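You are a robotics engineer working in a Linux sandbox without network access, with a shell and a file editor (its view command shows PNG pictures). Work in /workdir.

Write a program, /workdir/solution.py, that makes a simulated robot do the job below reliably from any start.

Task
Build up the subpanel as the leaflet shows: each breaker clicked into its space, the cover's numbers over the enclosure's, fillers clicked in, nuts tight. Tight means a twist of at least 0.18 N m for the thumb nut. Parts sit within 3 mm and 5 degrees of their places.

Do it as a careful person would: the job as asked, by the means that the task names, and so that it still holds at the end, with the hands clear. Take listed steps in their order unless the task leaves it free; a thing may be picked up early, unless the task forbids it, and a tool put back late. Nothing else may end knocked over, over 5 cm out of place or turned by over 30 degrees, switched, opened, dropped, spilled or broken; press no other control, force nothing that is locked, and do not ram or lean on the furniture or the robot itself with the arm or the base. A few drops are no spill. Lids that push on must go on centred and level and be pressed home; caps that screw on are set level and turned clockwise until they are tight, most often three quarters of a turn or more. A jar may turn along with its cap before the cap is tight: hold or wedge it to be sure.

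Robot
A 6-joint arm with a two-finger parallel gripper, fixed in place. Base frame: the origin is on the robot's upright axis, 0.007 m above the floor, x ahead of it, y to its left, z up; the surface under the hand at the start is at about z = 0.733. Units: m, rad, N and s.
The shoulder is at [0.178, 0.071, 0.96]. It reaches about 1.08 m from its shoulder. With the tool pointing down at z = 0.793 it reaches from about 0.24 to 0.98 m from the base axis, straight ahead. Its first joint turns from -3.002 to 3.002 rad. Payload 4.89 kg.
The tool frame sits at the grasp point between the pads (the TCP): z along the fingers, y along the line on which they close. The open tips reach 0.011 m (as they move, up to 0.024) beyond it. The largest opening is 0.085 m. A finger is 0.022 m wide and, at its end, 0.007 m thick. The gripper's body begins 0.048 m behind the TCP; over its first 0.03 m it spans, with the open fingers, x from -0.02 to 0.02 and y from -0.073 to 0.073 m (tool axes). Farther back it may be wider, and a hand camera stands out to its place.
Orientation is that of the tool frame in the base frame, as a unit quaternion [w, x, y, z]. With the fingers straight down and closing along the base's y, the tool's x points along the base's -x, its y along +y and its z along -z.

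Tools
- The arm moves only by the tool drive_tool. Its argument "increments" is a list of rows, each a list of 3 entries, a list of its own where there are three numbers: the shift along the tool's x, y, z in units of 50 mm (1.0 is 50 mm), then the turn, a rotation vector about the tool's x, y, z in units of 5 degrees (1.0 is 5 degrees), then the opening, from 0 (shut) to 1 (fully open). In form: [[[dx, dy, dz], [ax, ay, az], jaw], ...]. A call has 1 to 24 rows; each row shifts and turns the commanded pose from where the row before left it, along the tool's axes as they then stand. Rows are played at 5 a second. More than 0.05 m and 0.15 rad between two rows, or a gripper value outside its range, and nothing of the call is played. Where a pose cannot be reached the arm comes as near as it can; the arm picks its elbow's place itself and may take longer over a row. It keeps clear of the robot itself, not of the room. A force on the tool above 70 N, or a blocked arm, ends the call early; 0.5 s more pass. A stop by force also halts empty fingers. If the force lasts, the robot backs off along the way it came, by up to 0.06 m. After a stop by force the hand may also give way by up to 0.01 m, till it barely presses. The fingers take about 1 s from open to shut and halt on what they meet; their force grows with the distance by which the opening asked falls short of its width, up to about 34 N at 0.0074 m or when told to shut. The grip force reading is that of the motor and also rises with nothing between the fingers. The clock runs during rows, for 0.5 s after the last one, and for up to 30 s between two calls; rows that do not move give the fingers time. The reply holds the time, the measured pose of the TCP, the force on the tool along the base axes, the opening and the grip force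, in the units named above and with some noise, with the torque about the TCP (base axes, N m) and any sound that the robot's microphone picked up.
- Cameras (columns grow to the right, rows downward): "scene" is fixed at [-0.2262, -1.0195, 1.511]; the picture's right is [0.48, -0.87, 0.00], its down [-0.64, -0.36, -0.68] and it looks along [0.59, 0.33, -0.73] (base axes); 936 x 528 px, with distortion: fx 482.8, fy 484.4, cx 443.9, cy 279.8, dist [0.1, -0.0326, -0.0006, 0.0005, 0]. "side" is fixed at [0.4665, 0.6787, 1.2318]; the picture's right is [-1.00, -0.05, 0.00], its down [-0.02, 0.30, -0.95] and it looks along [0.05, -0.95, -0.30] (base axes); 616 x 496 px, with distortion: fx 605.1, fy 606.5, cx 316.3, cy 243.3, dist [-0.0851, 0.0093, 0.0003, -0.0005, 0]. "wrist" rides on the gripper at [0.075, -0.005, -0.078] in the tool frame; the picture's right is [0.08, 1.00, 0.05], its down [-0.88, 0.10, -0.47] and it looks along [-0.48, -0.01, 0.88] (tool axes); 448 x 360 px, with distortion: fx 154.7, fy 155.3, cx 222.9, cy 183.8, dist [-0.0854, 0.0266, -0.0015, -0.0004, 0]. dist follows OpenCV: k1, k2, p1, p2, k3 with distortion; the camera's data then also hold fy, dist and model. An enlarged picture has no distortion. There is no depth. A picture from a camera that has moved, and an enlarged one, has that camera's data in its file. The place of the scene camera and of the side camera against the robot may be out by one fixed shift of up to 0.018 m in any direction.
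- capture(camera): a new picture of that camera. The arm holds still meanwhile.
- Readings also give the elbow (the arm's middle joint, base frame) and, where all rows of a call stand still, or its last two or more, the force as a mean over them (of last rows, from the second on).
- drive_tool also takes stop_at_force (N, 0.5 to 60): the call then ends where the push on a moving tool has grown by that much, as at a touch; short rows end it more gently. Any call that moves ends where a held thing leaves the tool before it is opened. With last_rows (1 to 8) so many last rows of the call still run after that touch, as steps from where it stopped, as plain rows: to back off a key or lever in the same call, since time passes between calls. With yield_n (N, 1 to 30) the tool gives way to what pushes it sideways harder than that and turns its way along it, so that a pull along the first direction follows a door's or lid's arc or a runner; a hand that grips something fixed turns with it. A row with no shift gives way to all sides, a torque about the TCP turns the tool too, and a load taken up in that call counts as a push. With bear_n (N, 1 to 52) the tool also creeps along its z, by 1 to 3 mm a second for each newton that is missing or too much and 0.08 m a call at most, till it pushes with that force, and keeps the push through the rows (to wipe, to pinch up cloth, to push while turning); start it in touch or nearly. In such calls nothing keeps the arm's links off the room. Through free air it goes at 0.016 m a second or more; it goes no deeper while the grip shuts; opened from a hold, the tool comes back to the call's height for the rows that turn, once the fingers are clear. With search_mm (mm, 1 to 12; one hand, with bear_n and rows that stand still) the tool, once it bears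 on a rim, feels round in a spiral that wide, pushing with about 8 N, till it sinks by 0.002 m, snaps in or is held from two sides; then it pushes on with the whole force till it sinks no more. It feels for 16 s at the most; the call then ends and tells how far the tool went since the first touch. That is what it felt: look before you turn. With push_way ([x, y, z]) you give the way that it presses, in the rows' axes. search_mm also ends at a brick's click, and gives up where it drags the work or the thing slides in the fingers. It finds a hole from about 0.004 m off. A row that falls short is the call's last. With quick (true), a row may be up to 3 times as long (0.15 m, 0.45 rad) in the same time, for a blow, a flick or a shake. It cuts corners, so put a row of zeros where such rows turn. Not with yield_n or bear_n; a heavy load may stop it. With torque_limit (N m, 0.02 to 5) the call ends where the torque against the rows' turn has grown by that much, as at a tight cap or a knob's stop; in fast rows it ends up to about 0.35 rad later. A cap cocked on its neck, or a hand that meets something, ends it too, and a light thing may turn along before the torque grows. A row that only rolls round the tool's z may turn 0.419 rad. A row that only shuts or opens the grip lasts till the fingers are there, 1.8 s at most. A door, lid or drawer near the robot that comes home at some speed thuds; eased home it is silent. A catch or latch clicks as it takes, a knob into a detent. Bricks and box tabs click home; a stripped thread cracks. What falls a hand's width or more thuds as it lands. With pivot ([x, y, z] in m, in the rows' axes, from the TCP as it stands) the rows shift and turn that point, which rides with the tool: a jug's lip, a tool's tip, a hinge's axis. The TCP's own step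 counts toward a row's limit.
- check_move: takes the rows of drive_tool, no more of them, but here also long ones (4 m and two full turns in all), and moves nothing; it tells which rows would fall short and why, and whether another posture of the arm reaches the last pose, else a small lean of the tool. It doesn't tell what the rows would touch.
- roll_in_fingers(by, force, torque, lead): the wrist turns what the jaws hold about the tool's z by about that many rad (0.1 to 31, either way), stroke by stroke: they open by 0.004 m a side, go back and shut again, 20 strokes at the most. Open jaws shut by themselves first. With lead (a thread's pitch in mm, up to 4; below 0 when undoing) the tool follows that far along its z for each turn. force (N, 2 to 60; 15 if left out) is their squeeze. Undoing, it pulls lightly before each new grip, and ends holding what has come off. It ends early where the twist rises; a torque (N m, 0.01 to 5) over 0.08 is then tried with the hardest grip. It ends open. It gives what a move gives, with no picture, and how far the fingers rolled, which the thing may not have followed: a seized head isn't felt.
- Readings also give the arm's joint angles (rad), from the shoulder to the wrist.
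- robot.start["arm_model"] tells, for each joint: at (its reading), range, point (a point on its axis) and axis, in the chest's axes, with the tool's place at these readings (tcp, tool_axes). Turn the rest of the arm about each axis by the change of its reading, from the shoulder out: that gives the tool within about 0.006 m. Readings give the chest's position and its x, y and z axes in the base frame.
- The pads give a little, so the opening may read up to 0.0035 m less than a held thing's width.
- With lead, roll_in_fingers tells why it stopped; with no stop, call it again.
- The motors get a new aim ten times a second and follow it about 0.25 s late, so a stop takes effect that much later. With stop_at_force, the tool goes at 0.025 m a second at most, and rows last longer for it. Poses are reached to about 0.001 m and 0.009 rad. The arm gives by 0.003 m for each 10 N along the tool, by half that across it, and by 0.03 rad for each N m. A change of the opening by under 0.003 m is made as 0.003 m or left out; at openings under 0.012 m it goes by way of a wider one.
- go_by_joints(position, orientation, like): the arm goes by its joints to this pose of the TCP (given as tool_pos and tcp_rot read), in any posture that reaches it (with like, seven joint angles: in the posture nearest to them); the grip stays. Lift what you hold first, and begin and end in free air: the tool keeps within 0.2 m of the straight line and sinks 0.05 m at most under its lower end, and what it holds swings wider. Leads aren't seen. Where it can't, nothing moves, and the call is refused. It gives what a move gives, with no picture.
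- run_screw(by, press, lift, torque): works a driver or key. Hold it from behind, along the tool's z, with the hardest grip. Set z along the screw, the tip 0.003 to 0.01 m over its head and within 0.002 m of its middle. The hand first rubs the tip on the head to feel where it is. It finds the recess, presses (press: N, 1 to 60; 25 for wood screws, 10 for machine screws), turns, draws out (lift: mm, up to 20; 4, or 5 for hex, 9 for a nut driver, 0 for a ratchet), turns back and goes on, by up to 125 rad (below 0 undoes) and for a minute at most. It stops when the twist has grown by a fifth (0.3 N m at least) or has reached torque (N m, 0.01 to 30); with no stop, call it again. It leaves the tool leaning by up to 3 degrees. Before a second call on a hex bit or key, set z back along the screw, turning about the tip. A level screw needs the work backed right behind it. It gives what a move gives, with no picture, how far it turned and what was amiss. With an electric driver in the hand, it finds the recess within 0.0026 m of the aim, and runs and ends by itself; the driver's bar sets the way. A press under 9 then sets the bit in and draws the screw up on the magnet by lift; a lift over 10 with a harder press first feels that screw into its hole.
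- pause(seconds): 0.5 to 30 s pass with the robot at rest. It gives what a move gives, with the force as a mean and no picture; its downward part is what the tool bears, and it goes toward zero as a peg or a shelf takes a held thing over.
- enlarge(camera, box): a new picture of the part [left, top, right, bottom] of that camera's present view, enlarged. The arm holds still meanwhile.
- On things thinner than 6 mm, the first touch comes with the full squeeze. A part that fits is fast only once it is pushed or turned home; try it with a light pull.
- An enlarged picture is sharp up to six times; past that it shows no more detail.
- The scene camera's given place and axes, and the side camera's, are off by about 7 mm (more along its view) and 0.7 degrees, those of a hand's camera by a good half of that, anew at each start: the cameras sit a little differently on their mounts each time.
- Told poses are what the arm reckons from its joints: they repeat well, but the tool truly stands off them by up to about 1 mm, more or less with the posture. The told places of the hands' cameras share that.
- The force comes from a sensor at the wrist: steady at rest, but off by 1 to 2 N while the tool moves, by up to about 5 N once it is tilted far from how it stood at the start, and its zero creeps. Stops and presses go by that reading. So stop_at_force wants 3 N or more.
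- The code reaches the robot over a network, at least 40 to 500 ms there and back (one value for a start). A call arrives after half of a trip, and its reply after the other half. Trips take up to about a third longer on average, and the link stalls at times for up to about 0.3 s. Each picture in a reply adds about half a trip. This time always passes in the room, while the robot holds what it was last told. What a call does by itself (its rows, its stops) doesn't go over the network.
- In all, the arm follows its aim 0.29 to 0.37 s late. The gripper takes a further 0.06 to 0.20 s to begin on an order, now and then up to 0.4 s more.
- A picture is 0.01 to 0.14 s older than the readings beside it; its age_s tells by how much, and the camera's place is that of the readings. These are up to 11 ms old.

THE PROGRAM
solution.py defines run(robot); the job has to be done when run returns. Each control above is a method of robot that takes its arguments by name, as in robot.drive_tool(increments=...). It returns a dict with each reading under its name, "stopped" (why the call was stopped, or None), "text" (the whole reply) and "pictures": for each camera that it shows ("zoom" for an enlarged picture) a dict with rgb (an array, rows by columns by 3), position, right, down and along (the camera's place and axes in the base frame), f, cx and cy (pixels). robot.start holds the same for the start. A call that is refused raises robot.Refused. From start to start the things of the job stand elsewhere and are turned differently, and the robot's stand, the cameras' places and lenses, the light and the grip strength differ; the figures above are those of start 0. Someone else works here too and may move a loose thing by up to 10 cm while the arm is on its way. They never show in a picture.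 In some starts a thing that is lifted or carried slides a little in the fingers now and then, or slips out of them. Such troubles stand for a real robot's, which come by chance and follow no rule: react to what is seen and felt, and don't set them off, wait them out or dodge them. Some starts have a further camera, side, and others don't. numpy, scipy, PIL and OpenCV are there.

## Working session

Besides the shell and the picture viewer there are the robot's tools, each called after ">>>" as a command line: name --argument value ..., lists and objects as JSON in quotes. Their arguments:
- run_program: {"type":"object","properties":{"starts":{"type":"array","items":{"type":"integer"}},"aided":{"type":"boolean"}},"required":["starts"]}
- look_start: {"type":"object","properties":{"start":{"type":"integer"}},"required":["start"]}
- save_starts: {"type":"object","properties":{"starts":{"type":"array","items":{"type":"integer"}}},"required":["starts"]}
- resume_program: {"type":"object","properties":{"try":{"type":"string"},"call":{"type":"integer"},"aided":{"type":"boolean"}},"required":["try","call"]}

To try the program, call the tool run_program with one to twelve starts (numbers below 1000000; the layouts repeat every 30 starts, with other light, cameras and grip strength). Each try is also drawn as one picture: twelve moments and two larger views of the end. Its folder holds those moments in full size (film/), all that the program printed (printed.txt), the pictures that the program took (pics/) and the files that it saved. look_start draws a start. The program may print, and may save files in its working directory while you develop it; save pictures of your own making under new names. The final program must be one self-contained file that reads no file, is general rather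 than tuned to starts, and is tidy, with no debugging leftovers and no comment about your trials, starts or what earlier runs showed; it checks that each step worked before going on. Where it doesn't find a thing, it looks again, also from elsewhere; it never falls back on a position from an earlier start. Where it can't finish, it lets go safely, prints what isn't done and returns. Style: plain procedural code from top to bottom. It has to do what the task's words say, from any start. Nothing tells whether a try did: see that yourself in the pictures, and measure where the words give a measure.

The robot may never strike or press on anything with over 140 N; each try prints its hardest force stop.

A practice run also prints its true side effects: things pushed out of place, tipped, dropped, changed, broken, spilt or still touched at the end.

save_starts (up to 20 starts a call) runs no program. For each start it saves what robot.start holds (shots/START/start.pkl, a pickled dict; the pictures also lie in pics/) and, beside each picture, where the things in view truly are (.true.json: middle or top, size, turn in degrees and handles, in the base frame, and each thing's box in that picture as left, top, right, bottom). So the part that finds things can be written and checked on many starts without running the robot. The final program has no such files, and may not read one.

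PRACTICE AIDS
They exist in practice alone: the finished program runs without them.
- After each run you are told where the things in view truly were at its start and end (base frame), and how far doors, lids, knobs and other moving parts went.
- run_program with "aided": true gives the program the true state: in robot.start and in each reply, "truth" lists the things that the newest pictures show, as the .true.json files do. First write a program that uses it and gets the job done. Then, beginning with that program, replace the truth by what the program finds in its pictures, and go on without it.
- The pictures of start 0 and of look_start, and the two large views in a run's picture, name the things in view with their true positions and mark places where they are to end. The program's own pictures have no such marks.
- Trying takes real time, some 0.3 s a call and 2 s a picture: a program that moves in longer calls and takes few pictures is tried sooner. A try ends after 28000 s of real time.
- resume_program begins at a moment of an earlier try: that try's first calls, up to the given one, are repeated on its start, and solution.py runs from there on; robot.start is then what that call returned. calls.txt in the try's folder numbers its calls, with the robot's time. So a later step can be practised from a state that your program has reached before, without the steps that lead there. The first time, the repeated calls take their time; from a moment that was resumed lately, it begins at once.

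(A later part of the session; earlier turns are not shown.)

```bash
cd /workdir && cat src/65_handle.py src/70_fit.py src/80_rescue.py src/90_run.py
```

```text
# ---------------------------------------------------------------- taking and putting down

def is_holding(cell, grip):
    return -5 * MM < cell["reading"]["finger_gap"] - grip["width"] < 2.5 * MM and cell["reading"]["finger_gap"] > 1.5 * MM


def close_on(cell, thing, grip):
    """Go in to a part from the backed-off pose, and close the fingers on it."""
    tool = thing["pose"] @ grip["spin"] @ grip["pose"]
    if not drive(cell, [tool], step=0.004, stop_at_force=7)["stopped"]:
        settle(cell, tool)
    elif norm(tool[:3, 3] - cell["tool"][:3, 3]) > 8 * MM:
        raise RuntimeError("the fingers met something on their way to it")
    set_gap(cell, 0)
    if not is_holding(cell, grip):
        raise RuntimeError("the fingers missed it")


def take_hold(cell, thing, grip):
    close_on(cell, thing, grip)
    cell["things"] = others(cell, thing)
    cell["held"] = {"kind": thing["kind"], "grip": grip, "in hand": inv(grip["pose"]), "from": thing.get("from", thing["pose"])}


def pick_up(cell, thing, grip):
    take_hold(cell, thing, grip)
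    if drive(cell, [shift(0.03 * Z) @ cell["aim"]], step=0.012)["stopped"] or not is_holding(cell, grip):
        raise RuntimeError("it slipped out of the fingers")


def let_go(cell):
    """Open the fingers a little and draw them back."""
    cell["held"] = None
    set_gap(cell, cell["reading"]["finger_gap"] + 0.016)
    drive(cell, [cell["aim"] @ shift(-0.03 * Z)], step=0.01)
    drive(cell, [within_reach(cell["arm"], cell["aim"] @ shift(-0.03 * Z))])


def touch_down(cell, tool, force):
    """Lower the hand gently toward a pose until it pushes with this force; return how far above the pose that was."""
    for height, step in ((0.02, 0.004), (-(2 + 0.5 * force) * MM, 0.0015)):
        if cell["aim"][2, 3] > tool[2, 3] + height + MM:
            if drive(cell, [shift(height * Z) @ tool], step=step, stop_at_force=force)["stopped"]:
                break
    if not is_holding(cell, cell["held"]["grip"]):
        raise RuntimeError("it slipped out of the fingers")
    return cell["tool"][2, 3] - tool[2, 3]


def put_down(cell, pose):
    """Set the held part on the table."""
    held = cell["held"]
    tool = pose @ held["grip"]["spin"] @ held["grip"]["pose"]
    travel(cell, shift(0.03 * Z) @ tool)
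    touch_down(cell, tool, 5)
    let_go(cell)
    cell["things"].append(dict(kind=held["kind"], pose=pose))


def slide(cell, thing, grip, pose):
    """Slide the cover by a handle, with the whole panel if it is fitted."""
    close_on(cell, thing, grip)
    change = pose @ inv(thing["pose"])
    stopped = drive(cell, [change @ cell["aim"]], step=0.005, swing=0.03, stop_at_force=45)["stopped"]
    drive(cell, [cell["tool"]])
    let_go(cell)
    if stopped:
        raise RuntimeError("it would not slide")
    move_thing(cell, thing, pose)


def hover_for(cell, thing, grip):
    """Bring the open hand before a part; return whether it had to go far for that."""
    goal, before = backed_off(cell, thing["pose"] @ grip["spin"] @ grip["pose"]), cell["aim"]
    cell["gap"] = grip["opening"]
    travel(cell, goal)
    return norm(goal[:3, 3] - before[:3, 3]) > 0.025 or norm(turn_between(before, goal)) > 0.35


def shift_panel(cell, is_good):
    """Slide the covered panel as little as is needed for the cover's pose to be a good one."""
    cover = the(cell, "cover")
    plan = sliding_place(cell, cover, possible_grips(cell, cover), is_good)
    if not plan:
        raise RuntimeError("it is out of reach")
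    hover_for(cell, cover, plan[0])
    slide(cell, cover, *plan)
    check_panel(cell)


def approach(cell, job):
    """Go to the handiest part for a job and measure it; return it with its grip and the pose to move it to first."""
    choice = [thing for thing in cell["things"] if thing["kind"] == job["kind"] and not thing.get("fitted")]
    if not choice:
        raise RuntimeError("it was not found")
    choice.sort(key=lambda thing: norm(thing["pose"][:3, 3] - cell["aim"][:3, 3]) - thing["pose"][2, 2])
    thing, plan = next(((thing, plan) for thing in choice for plan in [plan_move(cell, thing, job)] if plan), (choice[0], None))
    if plan:
        hover_for(cell, thing, plan[0])
    else:
        place = thing["pose"][:3, 3]
        hover_over(cell, place, bearing_of(cell, place) + np.array([-90, 90]) * DEG)
    for _ in range(3):
        measure_part(cell, thing)
        plan = plan_move(cell, thing, job)
        if not plan and the(cell, "cover").get("fitted"):
            shift_panel(cell, lambda pose: not over_panel(cell, pose, thing["pose"][None, :3, 3], 50)[0])
            plan = plan_move(cell, thing, job)
        if not plan:
            raise RuntimeError("no way to grip it was found")
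        if not hover_for(cell, thing, plan[0]):
            break
    return thing, *plan


def fetch(cell, job):
    """Get a part for a job into the hand, after standing it up or moving it into reach where that is needed."""
    for _ in range(8):
        thing, grip, target = approach(cell, job)
        if target is None:
            return pick_up(cell, thing, grip)
        if thing["kind"] == "cover":
            slide(cell, thing, grip, target)
        else:
            pick_up(cell, thing, grip)
            put_down(cell, target)
    raise RuntimeError("it would not stay upright")


# ---------------------------------------------------------------- fitting

TIGHT = 0.34            # N m, with a good margin over the twist that is asked
FIRM = 58               # N, the hardest press
RUN_DOWN = 24           # rad; a nut that resists before it has turned so far is not down yet


def bring_over_seat(cell, job):
    """Carry the held part over its seat, measure both, and return the tool's pose with the part home."""
    held, kind = cell["held"], job["kind"]
    spin, seat, boxes = seating(cell, job, held["grip"]), seat_of(cell, job), cell["shapes"][kind]["boxes"]
    rise = max(cell["table"] + HOVER - seat[2, 3], 0.03)
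    travel(cell, within_reach(cell["arm"], shift(rise * Z) @ seat @ spin @ held["grip"]["pose"]))
    points = apply(cell["tool"] @ held["in hand"], bounds(boxes, 0.015))
    views = [look(cell, points if kind in POLES else np.vstack([points, apply(seat, bounds(boxes))]))]
    measure_held(cell, views[0])
    if kind != "cover":
        views.append(look(cell, apply(seat, corners([box(0.2, 0.12, 0)]))))
        views = [screened(view, [(cell["tool"] @ held["in hand"], boxes)]) for view in views]
        measure_panel(cell, views, job["onto"], [4])
    if kind == "nut":
        measure_stud(cell, views[0], job)
    if kind not in POLES or norm(seat_of(cell, job)[:3, 3] - seat[:3, 3]) > 2 * MM:
        seat = seat_of(cell, job)
    return seat @ spin @ inv(held["in hand"])


def press_home(cell):
    """Press down in small steps until the part clicks, then ease off."""
    for _ in range(14):
        if cell["clicked"] or cell["reading"]["contact_force"][2] > FIRM:
            break
        drive(cell, [shift(-3 * MM * Z) @ cell["aim"]])
    drive(cell, [shift((cell["tool"][2, 3] - cell["aim"][2, 3]) * Z) @ cell["aim"]], step=0.005)
    return cell["clicked"]


def set_in(cell, job, home):
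    """Lower the held part into its seat, feeling round for it where it lands on a rim."""
    kind, axes = job["kind"], seat_of(cell, job)[:3, :3]
    clear, entered, force = {"cover": (22, 7, 7), "filler": (10, 3.3, 5), "nut": (20, 11, 5)}.get(kind, (17, 7, 12))
    aside = 3 * MM * axes[:, 0] * (kind in POLES or kind == "filler")
    drive(cell, [within_reach(cell["arm"], shift(aside + (cell["aim"][2, 3] - home[2, 3]) * Z) @ home)])
    if drive(cell, [shift(aside + clear * MM * Z) @ home], step=0.004, stop_at_force=6)["stopped"]:
        raise RuntimeError("it met something above its seat")
    cell["clicked"] = False
    for offset in grid(0 * Z, 2.7 * MM, 1.3 * MM):
        tool = shift(axes @ offset + aside / 6) @ home
        settle(cell, shift(clear * MM * Z) @ tool)
        if touch_down(cell, tool, force) < entered * MM:
            if kind in ("cover", "nut") or press_home(cell):
                return tool
        drive(cell, [shift(clear * MM * Z) @ tool], step=0.006)
    raise RuntimeError("it would not go into its seat")


def free_rolls(cell, home):
    """The longest run of wrist angles through which the hand can turn about a stud."""
    room, hand, now = obstacles(cell, [the(cell, "leaflet")]), hand_balls(cell, 0.04) + [0, 0, 0, 0.002], posture_of(cell["arm"], home)[5]
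    runs = itertools.groupby(np.linspace(-2.8, 2.8, 29), lambda roll: is_free(cell, room, [home @ turn((roll - now) * Z)], hand))
    return np.array(max((list(run) for free, run in runs if free), key=len)) - now


def stroke(cell, home, rolls, idle):
    """Turn the gripped nut through the rolls, in short steps once it resists; return the angle and the twist reached."""
    angle, twist, wary = rolls[0], 0.0, 2
    while twist < TIGHT and angle < rolls[-1] - 0.15:
        angles = [angle + 0.05] if wary else np.arange(angle, rolls[-1], 0.12)[1:25]
        poses = [home @ turn(roll * Z) for roll in angles]
        reply = drive(cell, poses) if wary else drive(cell, poses, torque_limit=0.2)
        twist = reply["ft_torque"][2] - idle["ft_torque"][2]
        angle = max(angle, rolls[0] + reply["joint angles"][6] - idle["joint angles"][6]) if reply["stopped"] else angles[-1]
        wary = 4 if reply["stopped"] or twist > 0.12 else max(wary - 1, 0)
    return angle - rolls[0], twist


def tighten(cell, job, home):
    """Run the nut down its stud stroke by stroke, until it is tight; the fingertips stay just clear of the cover."""
    grip = cell["held"]["grip"]
    home = shift((seat_of(cell, job) @ grip["pose"] - home)[2, 3] * Z + MM * Z) @ home
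    rolls = free_rolls(cell, home)
    for _ in range(int(60 / np.ptp(rolls)) + 2):
        set_gap(cell, grip["opening"])
        drive(cell, swing_path(cell["arm"], cell["aim"], home @ turn(rolls[0] * Z)))
        idle = settle(cell, cell["aim"])
        set_gap(cell, 0)
        if not is_holding(cell, grip):
            raise RuntimeError("it fell off its stud")
        push = np.subtract(cell["reading"]["contact_force"], idle["contact_force"]) * [1, 1, 0]
        home = shift(np.clip(push * 0.12, -1.5, 1.5) * MM) @ home
        angle, twist = stroke(cell, home, rolls, idle)
        job["turned"] += angle
        if twist >= TIGHT and job["turned"] > RUN_DOWN:
            return
    set_gap(cell, grip["opening"])
    raise RuntimeError("it would not run down and tighten")


def studs_in_reach(cell, cover):
    """Whether the hand could stand upright over every free stud with the cover at this pose."""
    places = [apply(cover @ job["seat"], cell["grips"]["nut"][0]["pose"][:3, 3]) + 0.03 * Z for job in cell["jobs"]]
    return all(spare_reach(cell["arm"], hand_pose(place, bearing_of(cell, place))) > 0.015 for place in places)


def lies_in_seat(cell, thing, job):
    offset = inv(seat_of(cell, job)) @ thing["pose"]
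    facing = {"nut": 1, "filler": abs(offset[0, 0])}.get(job["kind"], offset[0, 0])
    return thing["kind"] == job["kind"] and min(facing, offset[2, 2]) > 0.995 and norm(offset[:3, 3] / [3, 3, 8]) < MM


def carry_on(cell, thing, job):
    """Grip a part that was left in its seat, press it home, and return the tool's pose with the part home."""
    thing["pose"] = seat_of(cell, job)
    grip = next((grip for grip in possible_grips(cell, thing) if grip["final"]), None)
    if not grip:
        raise RuntimeError("no way to grip it was found")
    hover_for(cell, thing, grip)
    take_hold(cell, thing, grip)
    if job["kind"] not in ("cover", "nut"):
        cell["clicked"] = False
        press_home(cell)
    return thing["pose"] @ grip["spin"] @ grip["pose"]


def do_job(cell, job):
    kind, left = job["kind"], [thing for thing in cell["things"] if lies_in_seat(cell, thing, job)]
    if left:
        home = carry_on(cell, left[0], job)
    else:
        if kind == "nut" and seating(cell, job, cell["grips"]["nut"][0]) is None:
            shift_panel(cell, partial(studs_in_reach, cell))
        fetch(cell, job)
        home, job["turned"] = set_in(cell, job, bring_over_seat(cell, job)), 0.0
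    if kind == "nut":
        tighten(cell, job, home)
    let_go(cell)
    cell["things"].append(dict(kind=kind, pose=seat_of(cell, job), fitted=True))
    cell["jobs"].pop(0)
    check_panel(cell)


# ---------------------------------------------------------------- after a mishap

def raise_hand(cell):
    rise = max(cell["table"] + 0.18 - cell["aim"][2, 3], 0)
    drive(cell, [within_reach(cell["arm"], shift(share * rise * Z) @ cell["aim"]) for share in (0.5, 1)], step=0.01)


def empty_hand(cell):
    """Put back what the hand holds, or note where a cover was lost, and raise the hand."""
    held = cell["held"]
    if held and is_holding(cell, held["grip"]):
        try:
            raise_hand(cell)
            put_down(cell, held["from"])
        except RuntimeError as trouble:
            print(f"Trouble putting the {held['kind']} back: {trouble}")
    if cell["held"] and held["kind"] == "cover":
        pose = cell["tool"] @ held["in hand"]
        cell["things"].append({**held, "pose": shift([*pose[:2, 3], cell["table"]]) @ turn(heading(pose[:3, 0]) * Z)})
    let_go(cell)
    raise_hand(cell)


def set_straight(cell, thing, variant):
    """Take a part off what it lies on and put it on the table; each variant favours other grips."""
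    grips = sorted(possible_grips(cell, thing), key=lambda grip: (thing["pose"] @ grip["spin"] @ grip["pose"])[2, 2])
    grips = grips[variant % max(len(grips), 1):]
    finals = [grip for grip in cell["grips"][thing["kind"]] if grip["final"]]
    plan = grips and ((grips[0], thing["from"]) if "from" in thing else resting_place(cell, thing, grips, finals))
    if not plan:
        raise RuntimeError(f"the {thing['kind']} lies where it can't be gripped")
    grip, thing["from"] = plan
    hover_for(cell, thing, grip)
    pick_up(cell, thing, grip)
    put_down(cell, thing["from"])


def missing_parts(cell):
    wanted = Counter(job["kind"] for job in cell["jobs"] if job["kind"] in SMALL)
    return list((wanted - Counter(thing["kind"] for thing in cell["things"] if not thing.get("fitted"))).elements())


def look_again(cell, variant):
    """Find all things anew, since any of them may have been moved, and clear away those that have fallen onto others."""
    views, job = survey_table(cell, variant), cell["jobs"][0]
    cell["things"] = [thing for thing in cell["things"] if thing.get("fitted") or thing["kind"] not in SMALL]
    relocate(cell, views, "leaflet")
    if job["kind"] == "cover":
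        find_loose_cover(cell, views)
    else:
        relocate(cell, views, "cover")
    if lies_in_seat(cell, the(cell, "cover"), job):
        return
    if the(cell, "cover").get("askew"):
        set_straight(cell, the(cell, "cover"), variant)
        views = survey_table(cell, variant)
    if not the(cell, "cover").get("fitted"):
        relocate(cell, views, "enclosure")
    check_panel(cell)
    find_parts(cell, views, 0.7)
    if variant % 2:
        cell["things"] = [thing for thing in cell["things"] if thing.get("fitted") or thing["kind"] not in SMALL
                          or thing["kind"] != job["kind"]]
    if missing_parts(cell):
        more = circle_round(cell, apply(the(cell, "enclosure")["pose"], corners([box(0.24, 0.14, (0, 0.1))])))
        for kind in missing_parts(cell):
            find_fallen(cell, views + more, kind)
        find_parts(cell, views, 0.42)
    for thing in sorted((thing for thing in cell["things"] if thing.get("askew")), key=lambda thing: -thing["pose"][2, 3]):
        if not lies_in_seat(cell, thing, job):
            set_straight(cell, thing, variant)
            check_panel(cell)


# ---------------------------------------------------------------- the job

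def set_up(robot):
    """All that the program knows, in one dictionary."""
    cell = dict(robot=robot, arm=measure_arm(robot.start), correction=np.eye(4), gap=OPEN, table=0.74,
                things=[], jobs=None, held=None, clicked=False, ground=np.zeros((0, 3)))
    take_reading(cell, robot.start)
    cell["aim"] = cell["tool"]
    cell["mount"] = inv(cell["tool"]) @ camera_pose(robot.start["pictures"]["wrist"])
    set_size(cell, MM)
    return cell


def run(robot):
    cell, failures = set_up(robot), 0
    while cell["jobs"] != [] and failures < 7:
        try:
            if cell["jobs"] is None:
                take_stock(cell, failures)
            else:
                if failures:
                    look_again(cell, failures - 1)
                do_job(cell, cell["jobs"][0])
            failures = 0
        except (RuntimeError, robot.Refused) as trouble:
            failures += 1
            print(f"Trouble with the {cell['jobs'][0]['kind'] if cell['jobs'] else 'survey'}: {trouble}")
            empty_hand(cell)
    print("Not done:", [job["kind"] for job in cell["jobs"] or []])
```

```bash
cd /workdir && cat src/10_geom.py src/15_shapes.py src/20_arm.py src/22_grips.py src/25_colour.py src/40_move.py src/42_room.py src/45_cam.py
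```

```text
# ---------------------------------------------------------------- poses

def make_pose(axes, place):
    pose = np.eye(4)
    pose[:3, :3], pose[:3, 3] = axes, place
    return pose


def shift(vector):
    return make_pose(np.eye(3), vector)


def turn(vector):
    return make_pose(cv2.Rodrigues(np.array(vector, float))[0], 0)


def scaled(size):
    return make_pose(size * np.eye(3), 0)


def nudge(step):
    """The pose for a shift (three numbers) and a rotation vector (three more)."""
    return shift(step[:3]) @ turn(step[3:6])


def slid(pose, step):
    """The pose after a level shift (two numbers) and a turn on the spot (a third)."""
    return make_pose(turn(step[2] * Z)[:3, :3] @ pose[:3, :3], pose[:3, 3] + [step[0], step[1], 0])


def apply(pose, points):
    return np.asarray(points) @ pose[:3, :3].T + pose[:3, 3]


def turn_between(first, second):
    """The rotation vector from one pose to another, in the axes of the first."""
    return Rotation.from_matrix(first[:3, :3].T @ second[:3, :3]).as_rotvec()


def heading(vector):
    return np.arctan2(vector[1], vector[0])


def level(angle):
    return np.array([np.cos(angle), np.sin(angle), 0])


def wrap(angle):
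    return (angle + np.pi) % (2 * np.pi) - np.pi


def box(x, y, z):
    """A box as its lowest and highest corner; a single number is a half width."""
    return np.sort([np.array([-s, s] if np.isscalar(s) else s, float) for s in (x, y, z)]).T


def corners(boxes):
    return np.array([corner for b in boxes for corner in itertools.product(*b.T)])


def within(points, boxes):
    """Which points lie inside one of the boxes."""
    points = np.asarray(points)[:, None]
    return ((points > boxes[:, 0]) & (points < boxes[:, 1])).all(2).any(1)


def bounds(boxes, extra=0.0):
    """The corners of one box round all of these."""
    return corners([np.array([boxes[:, 0].min(0) - extra, boxes[:, 1].max(0) + extra])])


# ---------------------------------------------------------------- the parts (mm, scaled to the size seen)

PITCH = 25.4            # from one space to the next
SPACES = 12
PAN = 8.2               # height on which the breakers seat
RIM = 62.0              # height on which the cover lies
STUD_TOP = 78.0
STUDS = [(-167, -60), (167, 60), (167, -60), (-167, 60)]
SHEET = 2.0             # the cover's thickness
PLUG = 4.8              # how far a filler reaches into the cover
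SHOULDER, HEAD = 47.0, 65.0
POLES = {"red": 1, "blue": 1, "yellow": 1, "green": 2}
SMALL = ["green", "red", "blue", "yellow", "nut", "filler"]
EASEL = 60 * DEG        # the leaflet's slope
PLAN = (133.4, 44.1, 0)  # the middle of the leaflet's drawing from above
PLAN_SCALE = 0.3365
SIDES = (-1, 1)


def space_x(index):
    return (index - (SPACES - 1) / 2) * PITCH


def half_width(colour):
    return POLES[colour] * PITCH / 2 - 0.6


def make_shapes(unit):
    """Each kind of part as boxes and upright drums (x, y, bottom, top, radius), with its origin at its foot."""
    shapes = {colour: dict(boxes=[box(half_width(colour), 36, (0, SHOULDER)),
                                  box(half_width(colour), 20, (SHOULDER, HEAD)),
                                  box(toggle, (-12.6, -4.4), (HEAD, 73))], dark=(0, 2))
              for colour, toggle in (("red", 4), ("blue", 4), ("yellow", 6), ("green", 18))}
    walls = ([box(180, (77.9 * s, 80 * s), (0, RIM)) for s in SIDES]
             + [box((177.9 * s, 180 * s), 80, (0, RIM)) for s in SIDES]
             + [box((156 * s, 180 * s), 80, (RIM - 2, RIM)) for s in SIDES] + [box(180, 80, (0, 3))])
    studs = [box((x - 2, x + 2), (y - 2, y + 2), (RIM, STUD_TOP)) for x, y in STUDS]
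    shapes["enclosure"] = dict(boxes=walls + studs + [box(156, 40, (0, PAN))],
                               drums=[(x, y, STUD_TOP, STUD_TOP, 2.1) for x, y in STUDS],
                               drawn=len(walls), seamless=True, folds=True)
    shapes["cover"] = dict(boxes=[box(180, (21.1 * s, 80 * s), (0, SHEET)) for s in SIDES]
                           + [box((153.6 * s, 180 * s), 80, (0, SHEET)) for s in SIDES]
                           + [box(29.7, (53.1 * s, 58.9 * s), (SHEET, 23.7)) for s in SIDES],
                           drums=[(x, y, SHEET, SHEET, -4.3) for x, y in STUDS], seamless=True)
    shapes["leaflet"] = dict(boxes=[box(208.5, (0, 294), (-1, 0)), box(218, (-5, 305), (-45, 3))], drawn=1)
    shapes["label"] = dict(boxes=[box((-134, -56), (34, 70), (0, SHEET))])
    shapes["camera"] = dict(boxes=[box(60, 60, (-100, 20))])
    shapes["filler"] = dict(boxes=[box(12.2, 24, (PLUG, 7)), box(7.3, 3.7, (7, 19.9)), box(10.7, 20.7, (0, PLUG))],
                            seamless=True, white=True, self_righting=(-60, 60))
    shapes["nut"] = dict(boxes=[box(3, 3, (0, 14.3)), box(6.3, 3, (0, 4.4)), box(3, 6.3, (0, 4.4))]
                         + [box(x, y, (4.4, 14.3)) for x, y in ((11.8, 3), (10.3, 7), (7, 10.3), (3, 11.8))],
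                         drawn=0, dark=(0,), round=True,
                         drums=[(0, 0, 4.4, 14.3, 11.9), (0, 0, 0, 4.4, 6.8), (0, 0, 14.3, 14.3, -3.3), (0, 0, 0, 0, -3.3)])
    shapes["stud"] = dict(boxes=[box(3, 3, (0, 14))], drawn=0, drums=[(0, 0, -0.4, 13.1, 3)])
    for kind, shape in shapes.items():
        for key in ("boxes", "drums"):
            shape[key] = np.array(shape.get(key, [])) * (MM if kind == "leaflet" else unit)
    return shapes


def stances(shape):
    """The poses in which a part can be let go on a level top, with its middle over the origin; upright comes first."""
    boxes, found = shape["boxes"], [turn(angle * DEG * X) for angle in shape.get("self_righting", ())]
    points, volumes = corners(boxes), (boxes[:, 1] - boxes[:, 0]).prod(1)
    middle = volumes @ boxes.mean(1) / volumes.sum()
    for normal in np.unique(ConvexHull(points).equations[:, :3].round(6), axis=0):
        pose = make_pose(Rotation.align_vectors([-Z], [normal])[0].as_matrix(), 0) @ shift(-middle)
        lying = apply(pose, points) / MM
        foot = cv2.convexHull(lying[lying[:, 2] < lying[:, 2].min() + 0.1, :2].astype(np.float32))
        repeated = shape.get("round") and (normal[0] < 0 or normal[1] != 0)
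        if cv2.pointPolygonTest(foot, (0, 0), True) > -0.1 * lying[:, 2].min() and not repeated:
            found.append(pose)
    return sorted((shift(-apply(pose, points)[:, 2].min() * Z) @ pose for pose in found), key=lambda pose: -pose[2, 2])


# ---------------------------------------------------------------- the arm and the hand

OPEN = 0.085


def measure_arm(start):
    """The first joint's place and the links' lengths, from the robot's own model."""
    model = start["arm_model"]
    points, axes = np.array(model["point"]), np.array(model["axis"])
    upper, fore = (norm(np.cross(points[j] - points[i], axes[1])) for i, j in ((1, 3), (3, 4)))
    return dict(base=points[0] + start["chest position"], upper=upper, fore=fore, aside=(points[5] - points[0]) @ axes[1],
                wrist=abs((points[6] - points[5]) @ axes[5]), hand=(model["tcp"] - points[5]) @ axes[6],
                reach=upper + fore - 4 * MM, roll=model["range"][6][1] - 0.06)


def posture_of(arm, tool):
    """The base's swing, the wrist's distance and height, and the three wrist angles for a tool pose."""
    centre = tool[:3, 3] - arm["hand"] * tool[:3, 2] - arm["base"]
    swing = heading(centre) - np.arcsin(min(arm["aside"] / norm(centre[:2]), 1))
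    ahead, left = level(swing), level(swing + np.pi / 2)
    pitch = np.arctan2(tool[:3, 2] @ ahead, -tool[2, 2])
    link = np.cos(pitch) * ahead + np.sin(pitch) * Z
    wrist = centre - arm["wrist"] * link
    return np.array([swing, wrist @ ahead, wrist[2], pitch, np.arcsin(np.clip(tool[:3, 2] @ left, -1, 1)),
                     np.arctan2(tool[:3, 1] @ link, -tool[:3, 0] @ link)])


def tool_at(arm, posture):
    swing, distance, height, pitch, sideways, roll = posture
    return (shift(arm["base"]) @ turn(swing * Z) @ shift([distance, arm["aside"], height]) @ turn(-pitch * Y)
            @ shift(arm["wrist"] * X) @ turn(sideways * X) @ turn(np.pi * Y) @ turn(roll * Z) @ shift(arm["hand"] * Z))


def spare_reach(arm, tool):
    """How much farther the arm could stretch; below zero where it can't take this pose."""
    posture = posture_of(arm, tool)
    if abs(posture[5]) > arm["roll"] or abs(posture[4]) > 0.9 or posture[1] < 0.2:
        return -1.0
    return arm["reach"] - norm(posture[1:3])


def hand_pose(place, facing, lean=0.0):
    """Fingers down, with the camera looking along the heading given and the fingers leaning that way."""
    return shift(place) @ turn(facing * Z) @ turn((np.pi - lean) * Y)


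def tip_reach(gap):
    """How far the fingertips stand beyond the TCP; they swing on links 57.5 mm long."""
    return np.sqrt(0.0575 ** 2 - (gap / 2 - 0.0055) ** 2) - 0.0333


def hand_boxes(gap):
    """What the hand hides from its camera."""
    half, tip = gap / 2 / MM, tip_reach(gap) / MM
    return np.array([box(12.5, (s * (half - 1), s * (half + 9)), (tip - 40, tip + 1)) for s in SIDES]
                    + [box(21, (s * (half - 1), s * (half + 33)), (-60, tip - 36)) for s in SIDES]
                    + [box(22, 76, (-80, -47))]) * MM


def hand_balls(cell, gap):
    """The hand as balls (x, y, z, radius) in the tool frame."""
    half, tip = gap / 2 / MM, tip_reach(gap) / MM
    balls = [(x, s * (half + y), tip - back, 0) for s in SIDES for x in (-11, 0, 11) for y in (0, 7.5)
             for back in (0, 6, 13, 21, 30)]
    balls += [(x, s * y, z, radius) for s in SIDES for wide, y, z, radius in (
        (12, half + 8, tip - 44, 8), (7, half + 17, tip - 47, 8), (7, half + 25, tip - 51, 8),
        (7, half / 2 + 43, tip / 2 - 64, 9), (7, 60, -80, 11), (11, half / 2 + 10, -55, 10), (10, 0, -62, 13),
        (10, 30, -85, 17)) for x in (-wide, wide)]
    balls += [(-45, y, z, 16) for y in (-9, 9) for z in (-98, -120)] + [(0, 0, z, 42) for z in (-125, -160, -195)]
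    return np.vstack([np.array(balls) * MM, np.r_[apply(cell["mount"], -0.015 * Z), 0.025]])


def arm_balls(arm, tool):
    """The wrist and the forearm as balls in the base frame."""
    swing, distance, height = posture_of(arm, tool)[:3]
    centre = tool[:3, 3] - arm["hand"] * tool[:3, 2]
    end = arm["base"] + distance * level(swing) + height * Z
    corner = end + arm["aside"] * level(swing + np.pi / 2)
    stretch = np.hypot(distance, height)
    bend = (stretch ** 2 + arm["upper"] ** 2 - arm["fore"] ** 2) / (2 * stretch * arm["upper"])
    rise = np.arctan2(height, distance) + np.arccos(np.clip(bend, -1, 1))
    elbow = arm["base"] + arm["upper"] * (np.cos(rise) * level(swing) + np.sin(rise) * Z)
    places = [centre, (centre + corner) / 2, corner, (corner + end) / 2, *np.linspace(end, elbow, 7)]
    return np.c_[places, [0.062, 0.048] * 2 + [0.062] + [0.052] * 5 + [0.08]]


def make_grips(unit):
    """For each part, the ways to hold it: the tool's pose in its frame, the width, and whether it can be fitted so."""
    steep, aslant, around = (0, 8, -8, 16, -16), (0, 15, -15, 30, -30, 45, -45), range(-180, 180, 15)
    # Each row: the closing axis, the width, the fingertips' place, its shift with the lean, the depth, the leans.
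    table = {colour: [(Y, 40, (0, 0, SHOULDER + 2), (14, 0, 12), 0, steep),
                      *[(Y, 72, (0, 0, 26), (0, 0, 0), depth, around) for depth in (6, 0)],
                      (Y, 40, (0, 0, SHOULDER + 2), (0, 0, 12), 0, range(-90, 91, 15)),
                      (X, 2 * half_width(colour), (0, 0, 26), (0, 0, 0), 0, around),
                      *[(Z, HEAD, (0, y, HEAD / 2), (0, 0, 0), 0, around) for y in (10, 20)]] for colour in POLES}
    table["cover"] = [(axis, width, (0, 56 * side, SHEET + 2), (0, 0, 12), 0, leans)
                      for axis, width, leans in ((Y, 5.8, steep), (Y, 5.8, aslant), (X, 59.4, aslant)) for side in SIDES]
    table["filler"] = [(Y, 7.4, (0, 0, 9), (0, 0, 12), 0, steep), (Y, 7.4, (0, 0, 9), (0, 0, 12), 0, aslant),
                       (X, 15.4, (0, 0, 9), (0, 0, 12), 0, aslant), (Y, 48, (0, 0, 6), (0, 0, 0), 1, around),
                       *[(X, 24.4, (0, y, 6), (0, 0, 0), 2, around) for y in (0, -15, 15)]]
    table["nut"] = [(Y, 24.7, (0, 0, 5), (0, 0, 0), 0, steep[:1]),
                    *[(Y, 24.7, (x * s, 0, z), (0, 0, 0), 0, [lean * s]) for s in SIDES for x, z, lean in (
                        (0, 6, 20), (5, 4.8, 15), (-1.6, 10.2, 45), (-3, 9, 90), (-3, 9, 70), (-3, 9, 110),
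                        (-1.6, 4.1, 135), (0, 11, 180), (4, 9, 165))],
                    (Z, 14.3, (0, 0, 7.15), (0, 0, 0), 1, [180])]
    grips = {kind: [] for kind in table}
    for kind, rows in table.items():
        alike = {"filler": 2, "nut": 24}.get(kind, 1)
        for axis, width, place, offset, depth, leans in rows:
            down = -X if axis is Z else -Z
            for lean, side, k in itertools.product(leans, SIDES, range(alike)):
                tips = shift((place + abs(np.sin(lean * DEG)) * np.array(offset)) * unit) @ turn(lean * DEG * axis)
                hand = make_pose(np.c_[np.cross(side * axis, down), side * axis, down], 0)
                if side == 1 or alike == 1 or axis is Z:
                    grips[kind].append(dict(pose=tips @ hand @ shift((depth * unit - tip_reach(width * unit)) * Z),
                                            spin=turn(2 * np.pi * k / alike * Z), width=width * unit,
                                            opening=min(width * unit + 0.016, OPEN), final=set(leans) <= set(steep)))
    return grips


# ---------------------------------------------------------------- telling colours apart

TINTS = ["wood", "grey", "pale", "white", "dark", "print", "red", "blue", "yellow", "green"]
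HUES = {"red": 36, "yellow": 89, "green": 168, "blue": -112}


def tint_of(colours):
    """Brightness and two colour differences, all as logarithms, so that shade hardly changes the last two."""
    red, green, blue = np.moveaxis(np.log(colours + 0.03), -1, 0)
    return np.stack([np.maximum(red, np.maximum(green, blue)), red - green, (red + green - 2 * blue) / 3 ** 0.5], -1)


def ramp(values, zero, one):
    return np.clip((values - zero) / (one - zero), 0, 1)


def sort_tints(view, wood, grey):
    """Give a view maps, from 0 to 1, of how much each pixel looks like each of the tints."""
    light, first, second = np.moveaxis(tint_of(view["colours"]) - [wood[0], *grey[1:]], -1, 0)
    warm = wood[1:] - grey[1:]
    strength, hue = np.hypot(first, second), np.arctan2(second, first)
    vivid = ramp(strength - norm(warm) * np.interp(light, (-1.2, -0.3, 0.1, 0.45, 0.6), (2.2, 1.75, 1.45, 0.9, 0.4)), 0, 0.15)
    plain = ramp(np.hypot(first - 0.1 * warm[0], second - 0.1 * warm[1]) / norm(warm)
                 / np.interp(light, (-1.3, -0.9, -0.6, 0, 0.4), (3.2, 2, 1.4, 1, 0.75)), 0.65, 0.35)
    maps = {name: ramp(abs(wrap(hue - HUES[name] * DEG)), wide * DEG, 0.6 * wide * DEG) * strong * ramp(light, -1.9, -1.4)
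            for name, wide, strong in (("red", 28, vivid), ("yellow", 28, vivid),
                                       ("green", 50, ramp(strength, 0.18, 0.28)), ("blue", 45, ramp(strength, 0.2, 0.32)))}
    maps["wood"] = ramp(abs(wrap(hue - heading(warm))), 45 * DEG, 25 * DEG) * (1 - plain) * (1 - vivid) * ramp(light, -1.9, -1.4)
    maps["dark"] = np.maximum(plain * ramp(light, 0.3, -0.3), ramp(light, -1.4, -1.9)) * (1 - maps["green"]) * (1 - maps["blue"])
    maps["grey"] = np.maximum(plain, maps["dark"])
    maps["pale"] = plain * ramp(light, -0.5, 0)
    around = cv2.medianBlur(np.clip(50 * light + 128, 0, 255).astype(np.uint8), 151)
    maps["white"] = maps["pale"] * ramp(light - (around - 128.0) / 50, 0.1, 0.3)
    maps["print"] = (ramp(cv2.blur(abs(light - cv2.blur(light, (7, 7))), (7, 7)), 0.02, 0.06)
                     * ramp(cv2.blur(maps["pale"], (15, 15)), 0.1, 0.4))
    view["tints"] = np.stack([maps[name] for name in TINTS]).astype(np.float32)


# ---------------------------------------------------------------- moving

def take_reading(cell, reply):
    w, x, y, z = reply["tcp_rot"]
    cell["tool"] = make_pose(Rotation.from_quat([x, y, z, w]).as_matrix(), reply["tool_pos"])
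    cell["reading"] = reply
    cell["clicked"] |= any(word in str(reply.get("heard")) for word in ("snap", "click"))
    return reply


def drive(cell, poses, step=0.045, swing=0.14, **options):
    """Drive the commanded pose through these poses in straight lines, and return the last reply."""
    rows, before = [], cell["aim"]
    for pose in poses:
        way, twist = pose[:3, 3] - before[:3, 3], turn_between(before, pose)
        count = int(max(1, np.ceil(norm(way) / step), np.ceil(norm(twist) / swing)))
        for k in range(count):
            axes = (before @ turn(twist * k / count))[:3, :3]
            rows.append([(way @ axes / count / 0.05).tolist(), (twist / count / (5 * DEG)).tolist(), cell["gap"] / OPEN])
        before = pose
    for first in range(0, len(rows), 24):
        reply = take_reading(cell, cell["robot"].drive_tool(increments=rows[first:first + 24], **options))
        if reply["stopped"]:
            break
    cell["aim"] = cell["tool"] if reply["stopped"] or "bear_n" in options else before
    return reply


def set_gap(cell, gap):
    cell["gap"] = float(np.clip(gap, 0, OPEN))
    return drive(cell, [cell["aim"]])


def swing_path(arm, first, last):
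    """Tool poses on the way from one to another, all in reach and within the wrist's range."""
    begin, end = posture_of(arm, first), posture_of(arm, last)
    shares = np.linspace(0, 1, 9)
    rough = [tool_at(arm, begin + share * (end - begin)) for share in shares]
    count = max(max(norm(b[:3, 3] - a[:3, 3]) / 0.041, norm(turn_between(a, b)) / 0.135) for a, b in zip(rough, rough[1:]))
    path = []
    for share in np.linspace(0, 1, int(8 * count) + 2)[1:]:
        posture = begin + share * (end - begin)
        posture[2] += (1 - share) * first[2, 3] + share * last[2, 3] - tool_at(arm, posture)[2, 3]
        posture[1] = min(posture[1], np.sqrt(arm["reach"] ** 2 - posture[2] ** 2))
        path.append(tool_at(arm, posture))
    return path


def settle(cell, pose):
    """Go straight to a pose in free air, and correct what the readings show to be left."""
    reply = drive(cell, [pose])
    for _ in range(2):
        miss = pose[:3, 3] - cell["tool"][:3, 3]
        if reply["stopped"] or abs(miss).max() < 0.65 * MM:
            break
        cell["aim"] = shift(-miss * (abs(miss) > 0.55 * MM)) @ pose
        reply = drive(cell, [pose])
    return reply


# ---------------------------------------------------------------- keeping clear of things

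MARGIN = 1.5 * MM
HOVER = 0.105           # above the table: clear of everything but the leaflet


def solids_of(cell, things):
    return [(thing["pose"], cell["shapes"][thing["kind"]]["boxes"]) for thing in things]


def others(cell, thing):
    return [other for other in cell["things"] if other is not thing]


def obstacles(cell, things, measured=()):
    """The boxes of these things as frames and half sizes; those of roughly known things are padded."""
    frames, halves = [], []
    for thing in things:
        exact = thing.get("fitted") or any(thing is other for other in measured)
        for solid in cell["shapes"][thing["kind"]]["boxes"]:
            frames.append(inv(thing["pose"] @ shift(solid.mean(0)))[:3])
            halves.append(np.ptp(solid, axis=0) / 2 + (0 if exact else 3 * MM))
    return np.vstack(frames), np.concatenate(halves)


def clearance(room, balls):
    frames, halves = room
    beyond = np.maximum(abs(balls[:, :3] @ frames[:, :3].T + frames[:, 3]) - halves, 0) ** 2
    return (np.sqrt((beyond[:, 0::3] + beyond[:, 1::3] + beyond[:, 2::3]).min(1)) - balls[:, 3]).min()


def lattice(boxes, pose):
    """Boxes as balls of no size."""
    points = np.vstack([np.stack(np.meshgrid(*[np.linspace(low, high, int((high - low) / 0.02) + 2) for low, high in solid.T]),
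                                 -1).reshape(-1, 3) for solid in boxes])
    return np.c_[apply(pose, points), np.zeros(len(points))]


def balls_at(cell, tool, hand):
    return np.vstack([np.c_[apply(tool, hand[:, :3]), hand[:, 3]], arm_balls(cell["arm"], tool)])


def is_free(cell, room, tools, hand):
    """Whether the arm reaches all these poses with the hand's balls clear of the things and the table."""
    if any(spare_reach(cell["arm"], tool) < -1e-6 for tool in tools):
        return False
    return all((balls[:, 2] - balls[:, 3]).min() - cell["table"] > MARGIN and clearance(room, balls) > MARGIN
               for balls in (balls_at(cell, tool, hand) for tool in tools))


def within_reach(arm, tool):
    """The pose, drawn in toward the robot and rolled back as far as needed."""
    posture = posture_of(arm, tool)
    posture[1] = np.clip(posture[1], 0.21, np.sqrt(arm["reach"] ** 2 - posture[2] ** 2))
    posture[5] = np.clip(posture[5], 1e-3 - arm["roll"], arm["roll"] - 1e-3)
    return tool_at(arm, posture)


def travel(cell, goal):
    """Take the hand, and what it holds, to a pose by the lowest way that is clear."""
    if norm(turn_between(cell["aim"], cell["tool"])) > 0.012 or norm((cell["aim"] - cell["tool"])[:3, 3]) > 4 * MM:
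        cell["aim"] = cell["tool"]
    arm, held, room = cell["arm"], cell["held"], obstacles(cell, cell["things"])
    hand = hand_balls(cell, max(cell["gap"], cell["reading"]["finger_gap"]))
    if held:
        hand = np.vstack([hand, lattice(cell["shapes"][held["kind"]]["boxes"], held["in hand"])])
    nearby = norm(goal[:2, 3] - cell["aim"][:2, 3]) < 0.1
    for height in (0.03, 0.06, HOVER, 0.14, 0.2, 0.26, 0.32)[0 if nearby else 2:]:
        stops = [cell["aim"], goal]
        for pose in stops[:]:
            lowest = (apply(pose, hand[:, :3])[:, 2] - hand[:, 3]).min()
            stops.insert(-1, within_reach(arm, shift(max(cell["table"] + height - lowest, 0) * Z) @ pose))
        path = [pose for first, last in zip(stops, stops[1:]) if abs(last - first).max() > 1e-4
                for pose in swing_path(arm, first, last)]
        if is_free(cell, room, path, hand):
            break
    else:
        raise RuntimeError("there is no clear way for the hand")
    stopped = path and drive(cell, path)["stopped"]
    if stopped or norm(goal[:3, 3] - cell["tool"][:3, 3]) > 0.01:
        cell["aim"] = cell["tool"]
        raise RuntimeError(f"the hand did not arrive ({stopped})")


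# ---------------------------------------------------------------- taking pictures

def camera_pose(picture):
    axes = np.c_[picture["right"], picture["down"], picture["along"]]
    return make_pose(Rotation.from_matrix(axes).as_matrix(), picture["position"])


def look(cell, points):
    """A wrist picture, enlarged to the part of the view in which these points lie."""
    lens = cell["robot"].start["pictures"]["wrist"]
    size = np.array(lens["rgb"].shape[1::-1])
    seen = apply(inv(cell["tool"] @ cell["mount"]), points)
    flat = np.clip(seen[:, :2] / np.maximum(seen[:, 2:], 1e-3), -1.6, 1.6)
    square = np.minimum((flat ** 2).sum(1, keepdims=True), 2)
    k1, k2 = lens.get("dist", (0, 0))[:2]
    pixels = np.clip(lens["f"] * flat * (1 + k1 * square + k2 * square ** 2) + [lens["cx"], lens["cy"]], 0, size)
    half = size / 2 * np.clip((np.ptp(pixels, axis=0) / size).max(), 1 / 6, 1)
    middle = np.clip((pixels.min(0) + pixels.max(0)) / 2, half, size - half)
    area = np.r_[middle - half, middle + half].round().astype(int).tolist()
    picture = cell["robot"].enlarge(camera="wrist", box=area)["pictures"]["zoom"]
    return make_view(cell, picture)


def make_view(cell, picture):
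    told = camera_pose(picture)
    colours = cv2.GaussianBlur(picture["rgb"].astype(np.float32) / 255, (0, 0), 0.7)
    view = dict(told=told, pose=told @ cell["correction"], tool=cell["tool"], colours=colours, tone=colours ** 0.7,
                f=float(picture["f"]), centre=np.array([picture["cx"], picture["cy"]]) - 0.5, screens=[],
                depth=np.pad(np.full(np.array(colours.shape[:2]) - 2, 9, np.float32), 1, constant_values=-9))
    if "wood" in cell:
        sort_tints(view, cell["wood"], cell["grey"])
    return screened(view, [(cell["tool"], hand_boxes(cell["reading"]["finger_gap"]))])


def screened(view, solids, allowance=0.0):
    """The view without what lies behind these solids, each a pose and its boxes, or just in front of them."""
    depth, screens = view["depth"].copy(), list(view["screens"])
    for pose, boxes in solids:
        eye, shown = apply(inv(pose), view["pose"][:3, 3]), []
        for solid in boxes:
            padded, mask = solid + [[-2 * MM], [2 * MM]], np.zeros(depth.shape, np.uint8)
            pixels = np.clip(project(view, apply(pose, corners([padded]))), -30000, 30000)
            rows, columns = cv2.fillConvexPoly(mask, cv2.convexHull(pixels.round().astype(np.int32)), 1).nonzero()
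            enter, leave = crossing(eye, ways_through(view, np.c_[columns, rows]) @ pose[:3, :3], padded)
            hit = (enter < leave) & (enter > 0)
            depth[rows[hit], columns[hit]] = np.minimum(depth[rows[hit], columns[hit]], enter[hit] - allowance)
            shown.append(hit.any())
        screens += [(pose, boxes[shown])] * any(shown)
    return {**view, "depth": depth, "screens": screens}
```

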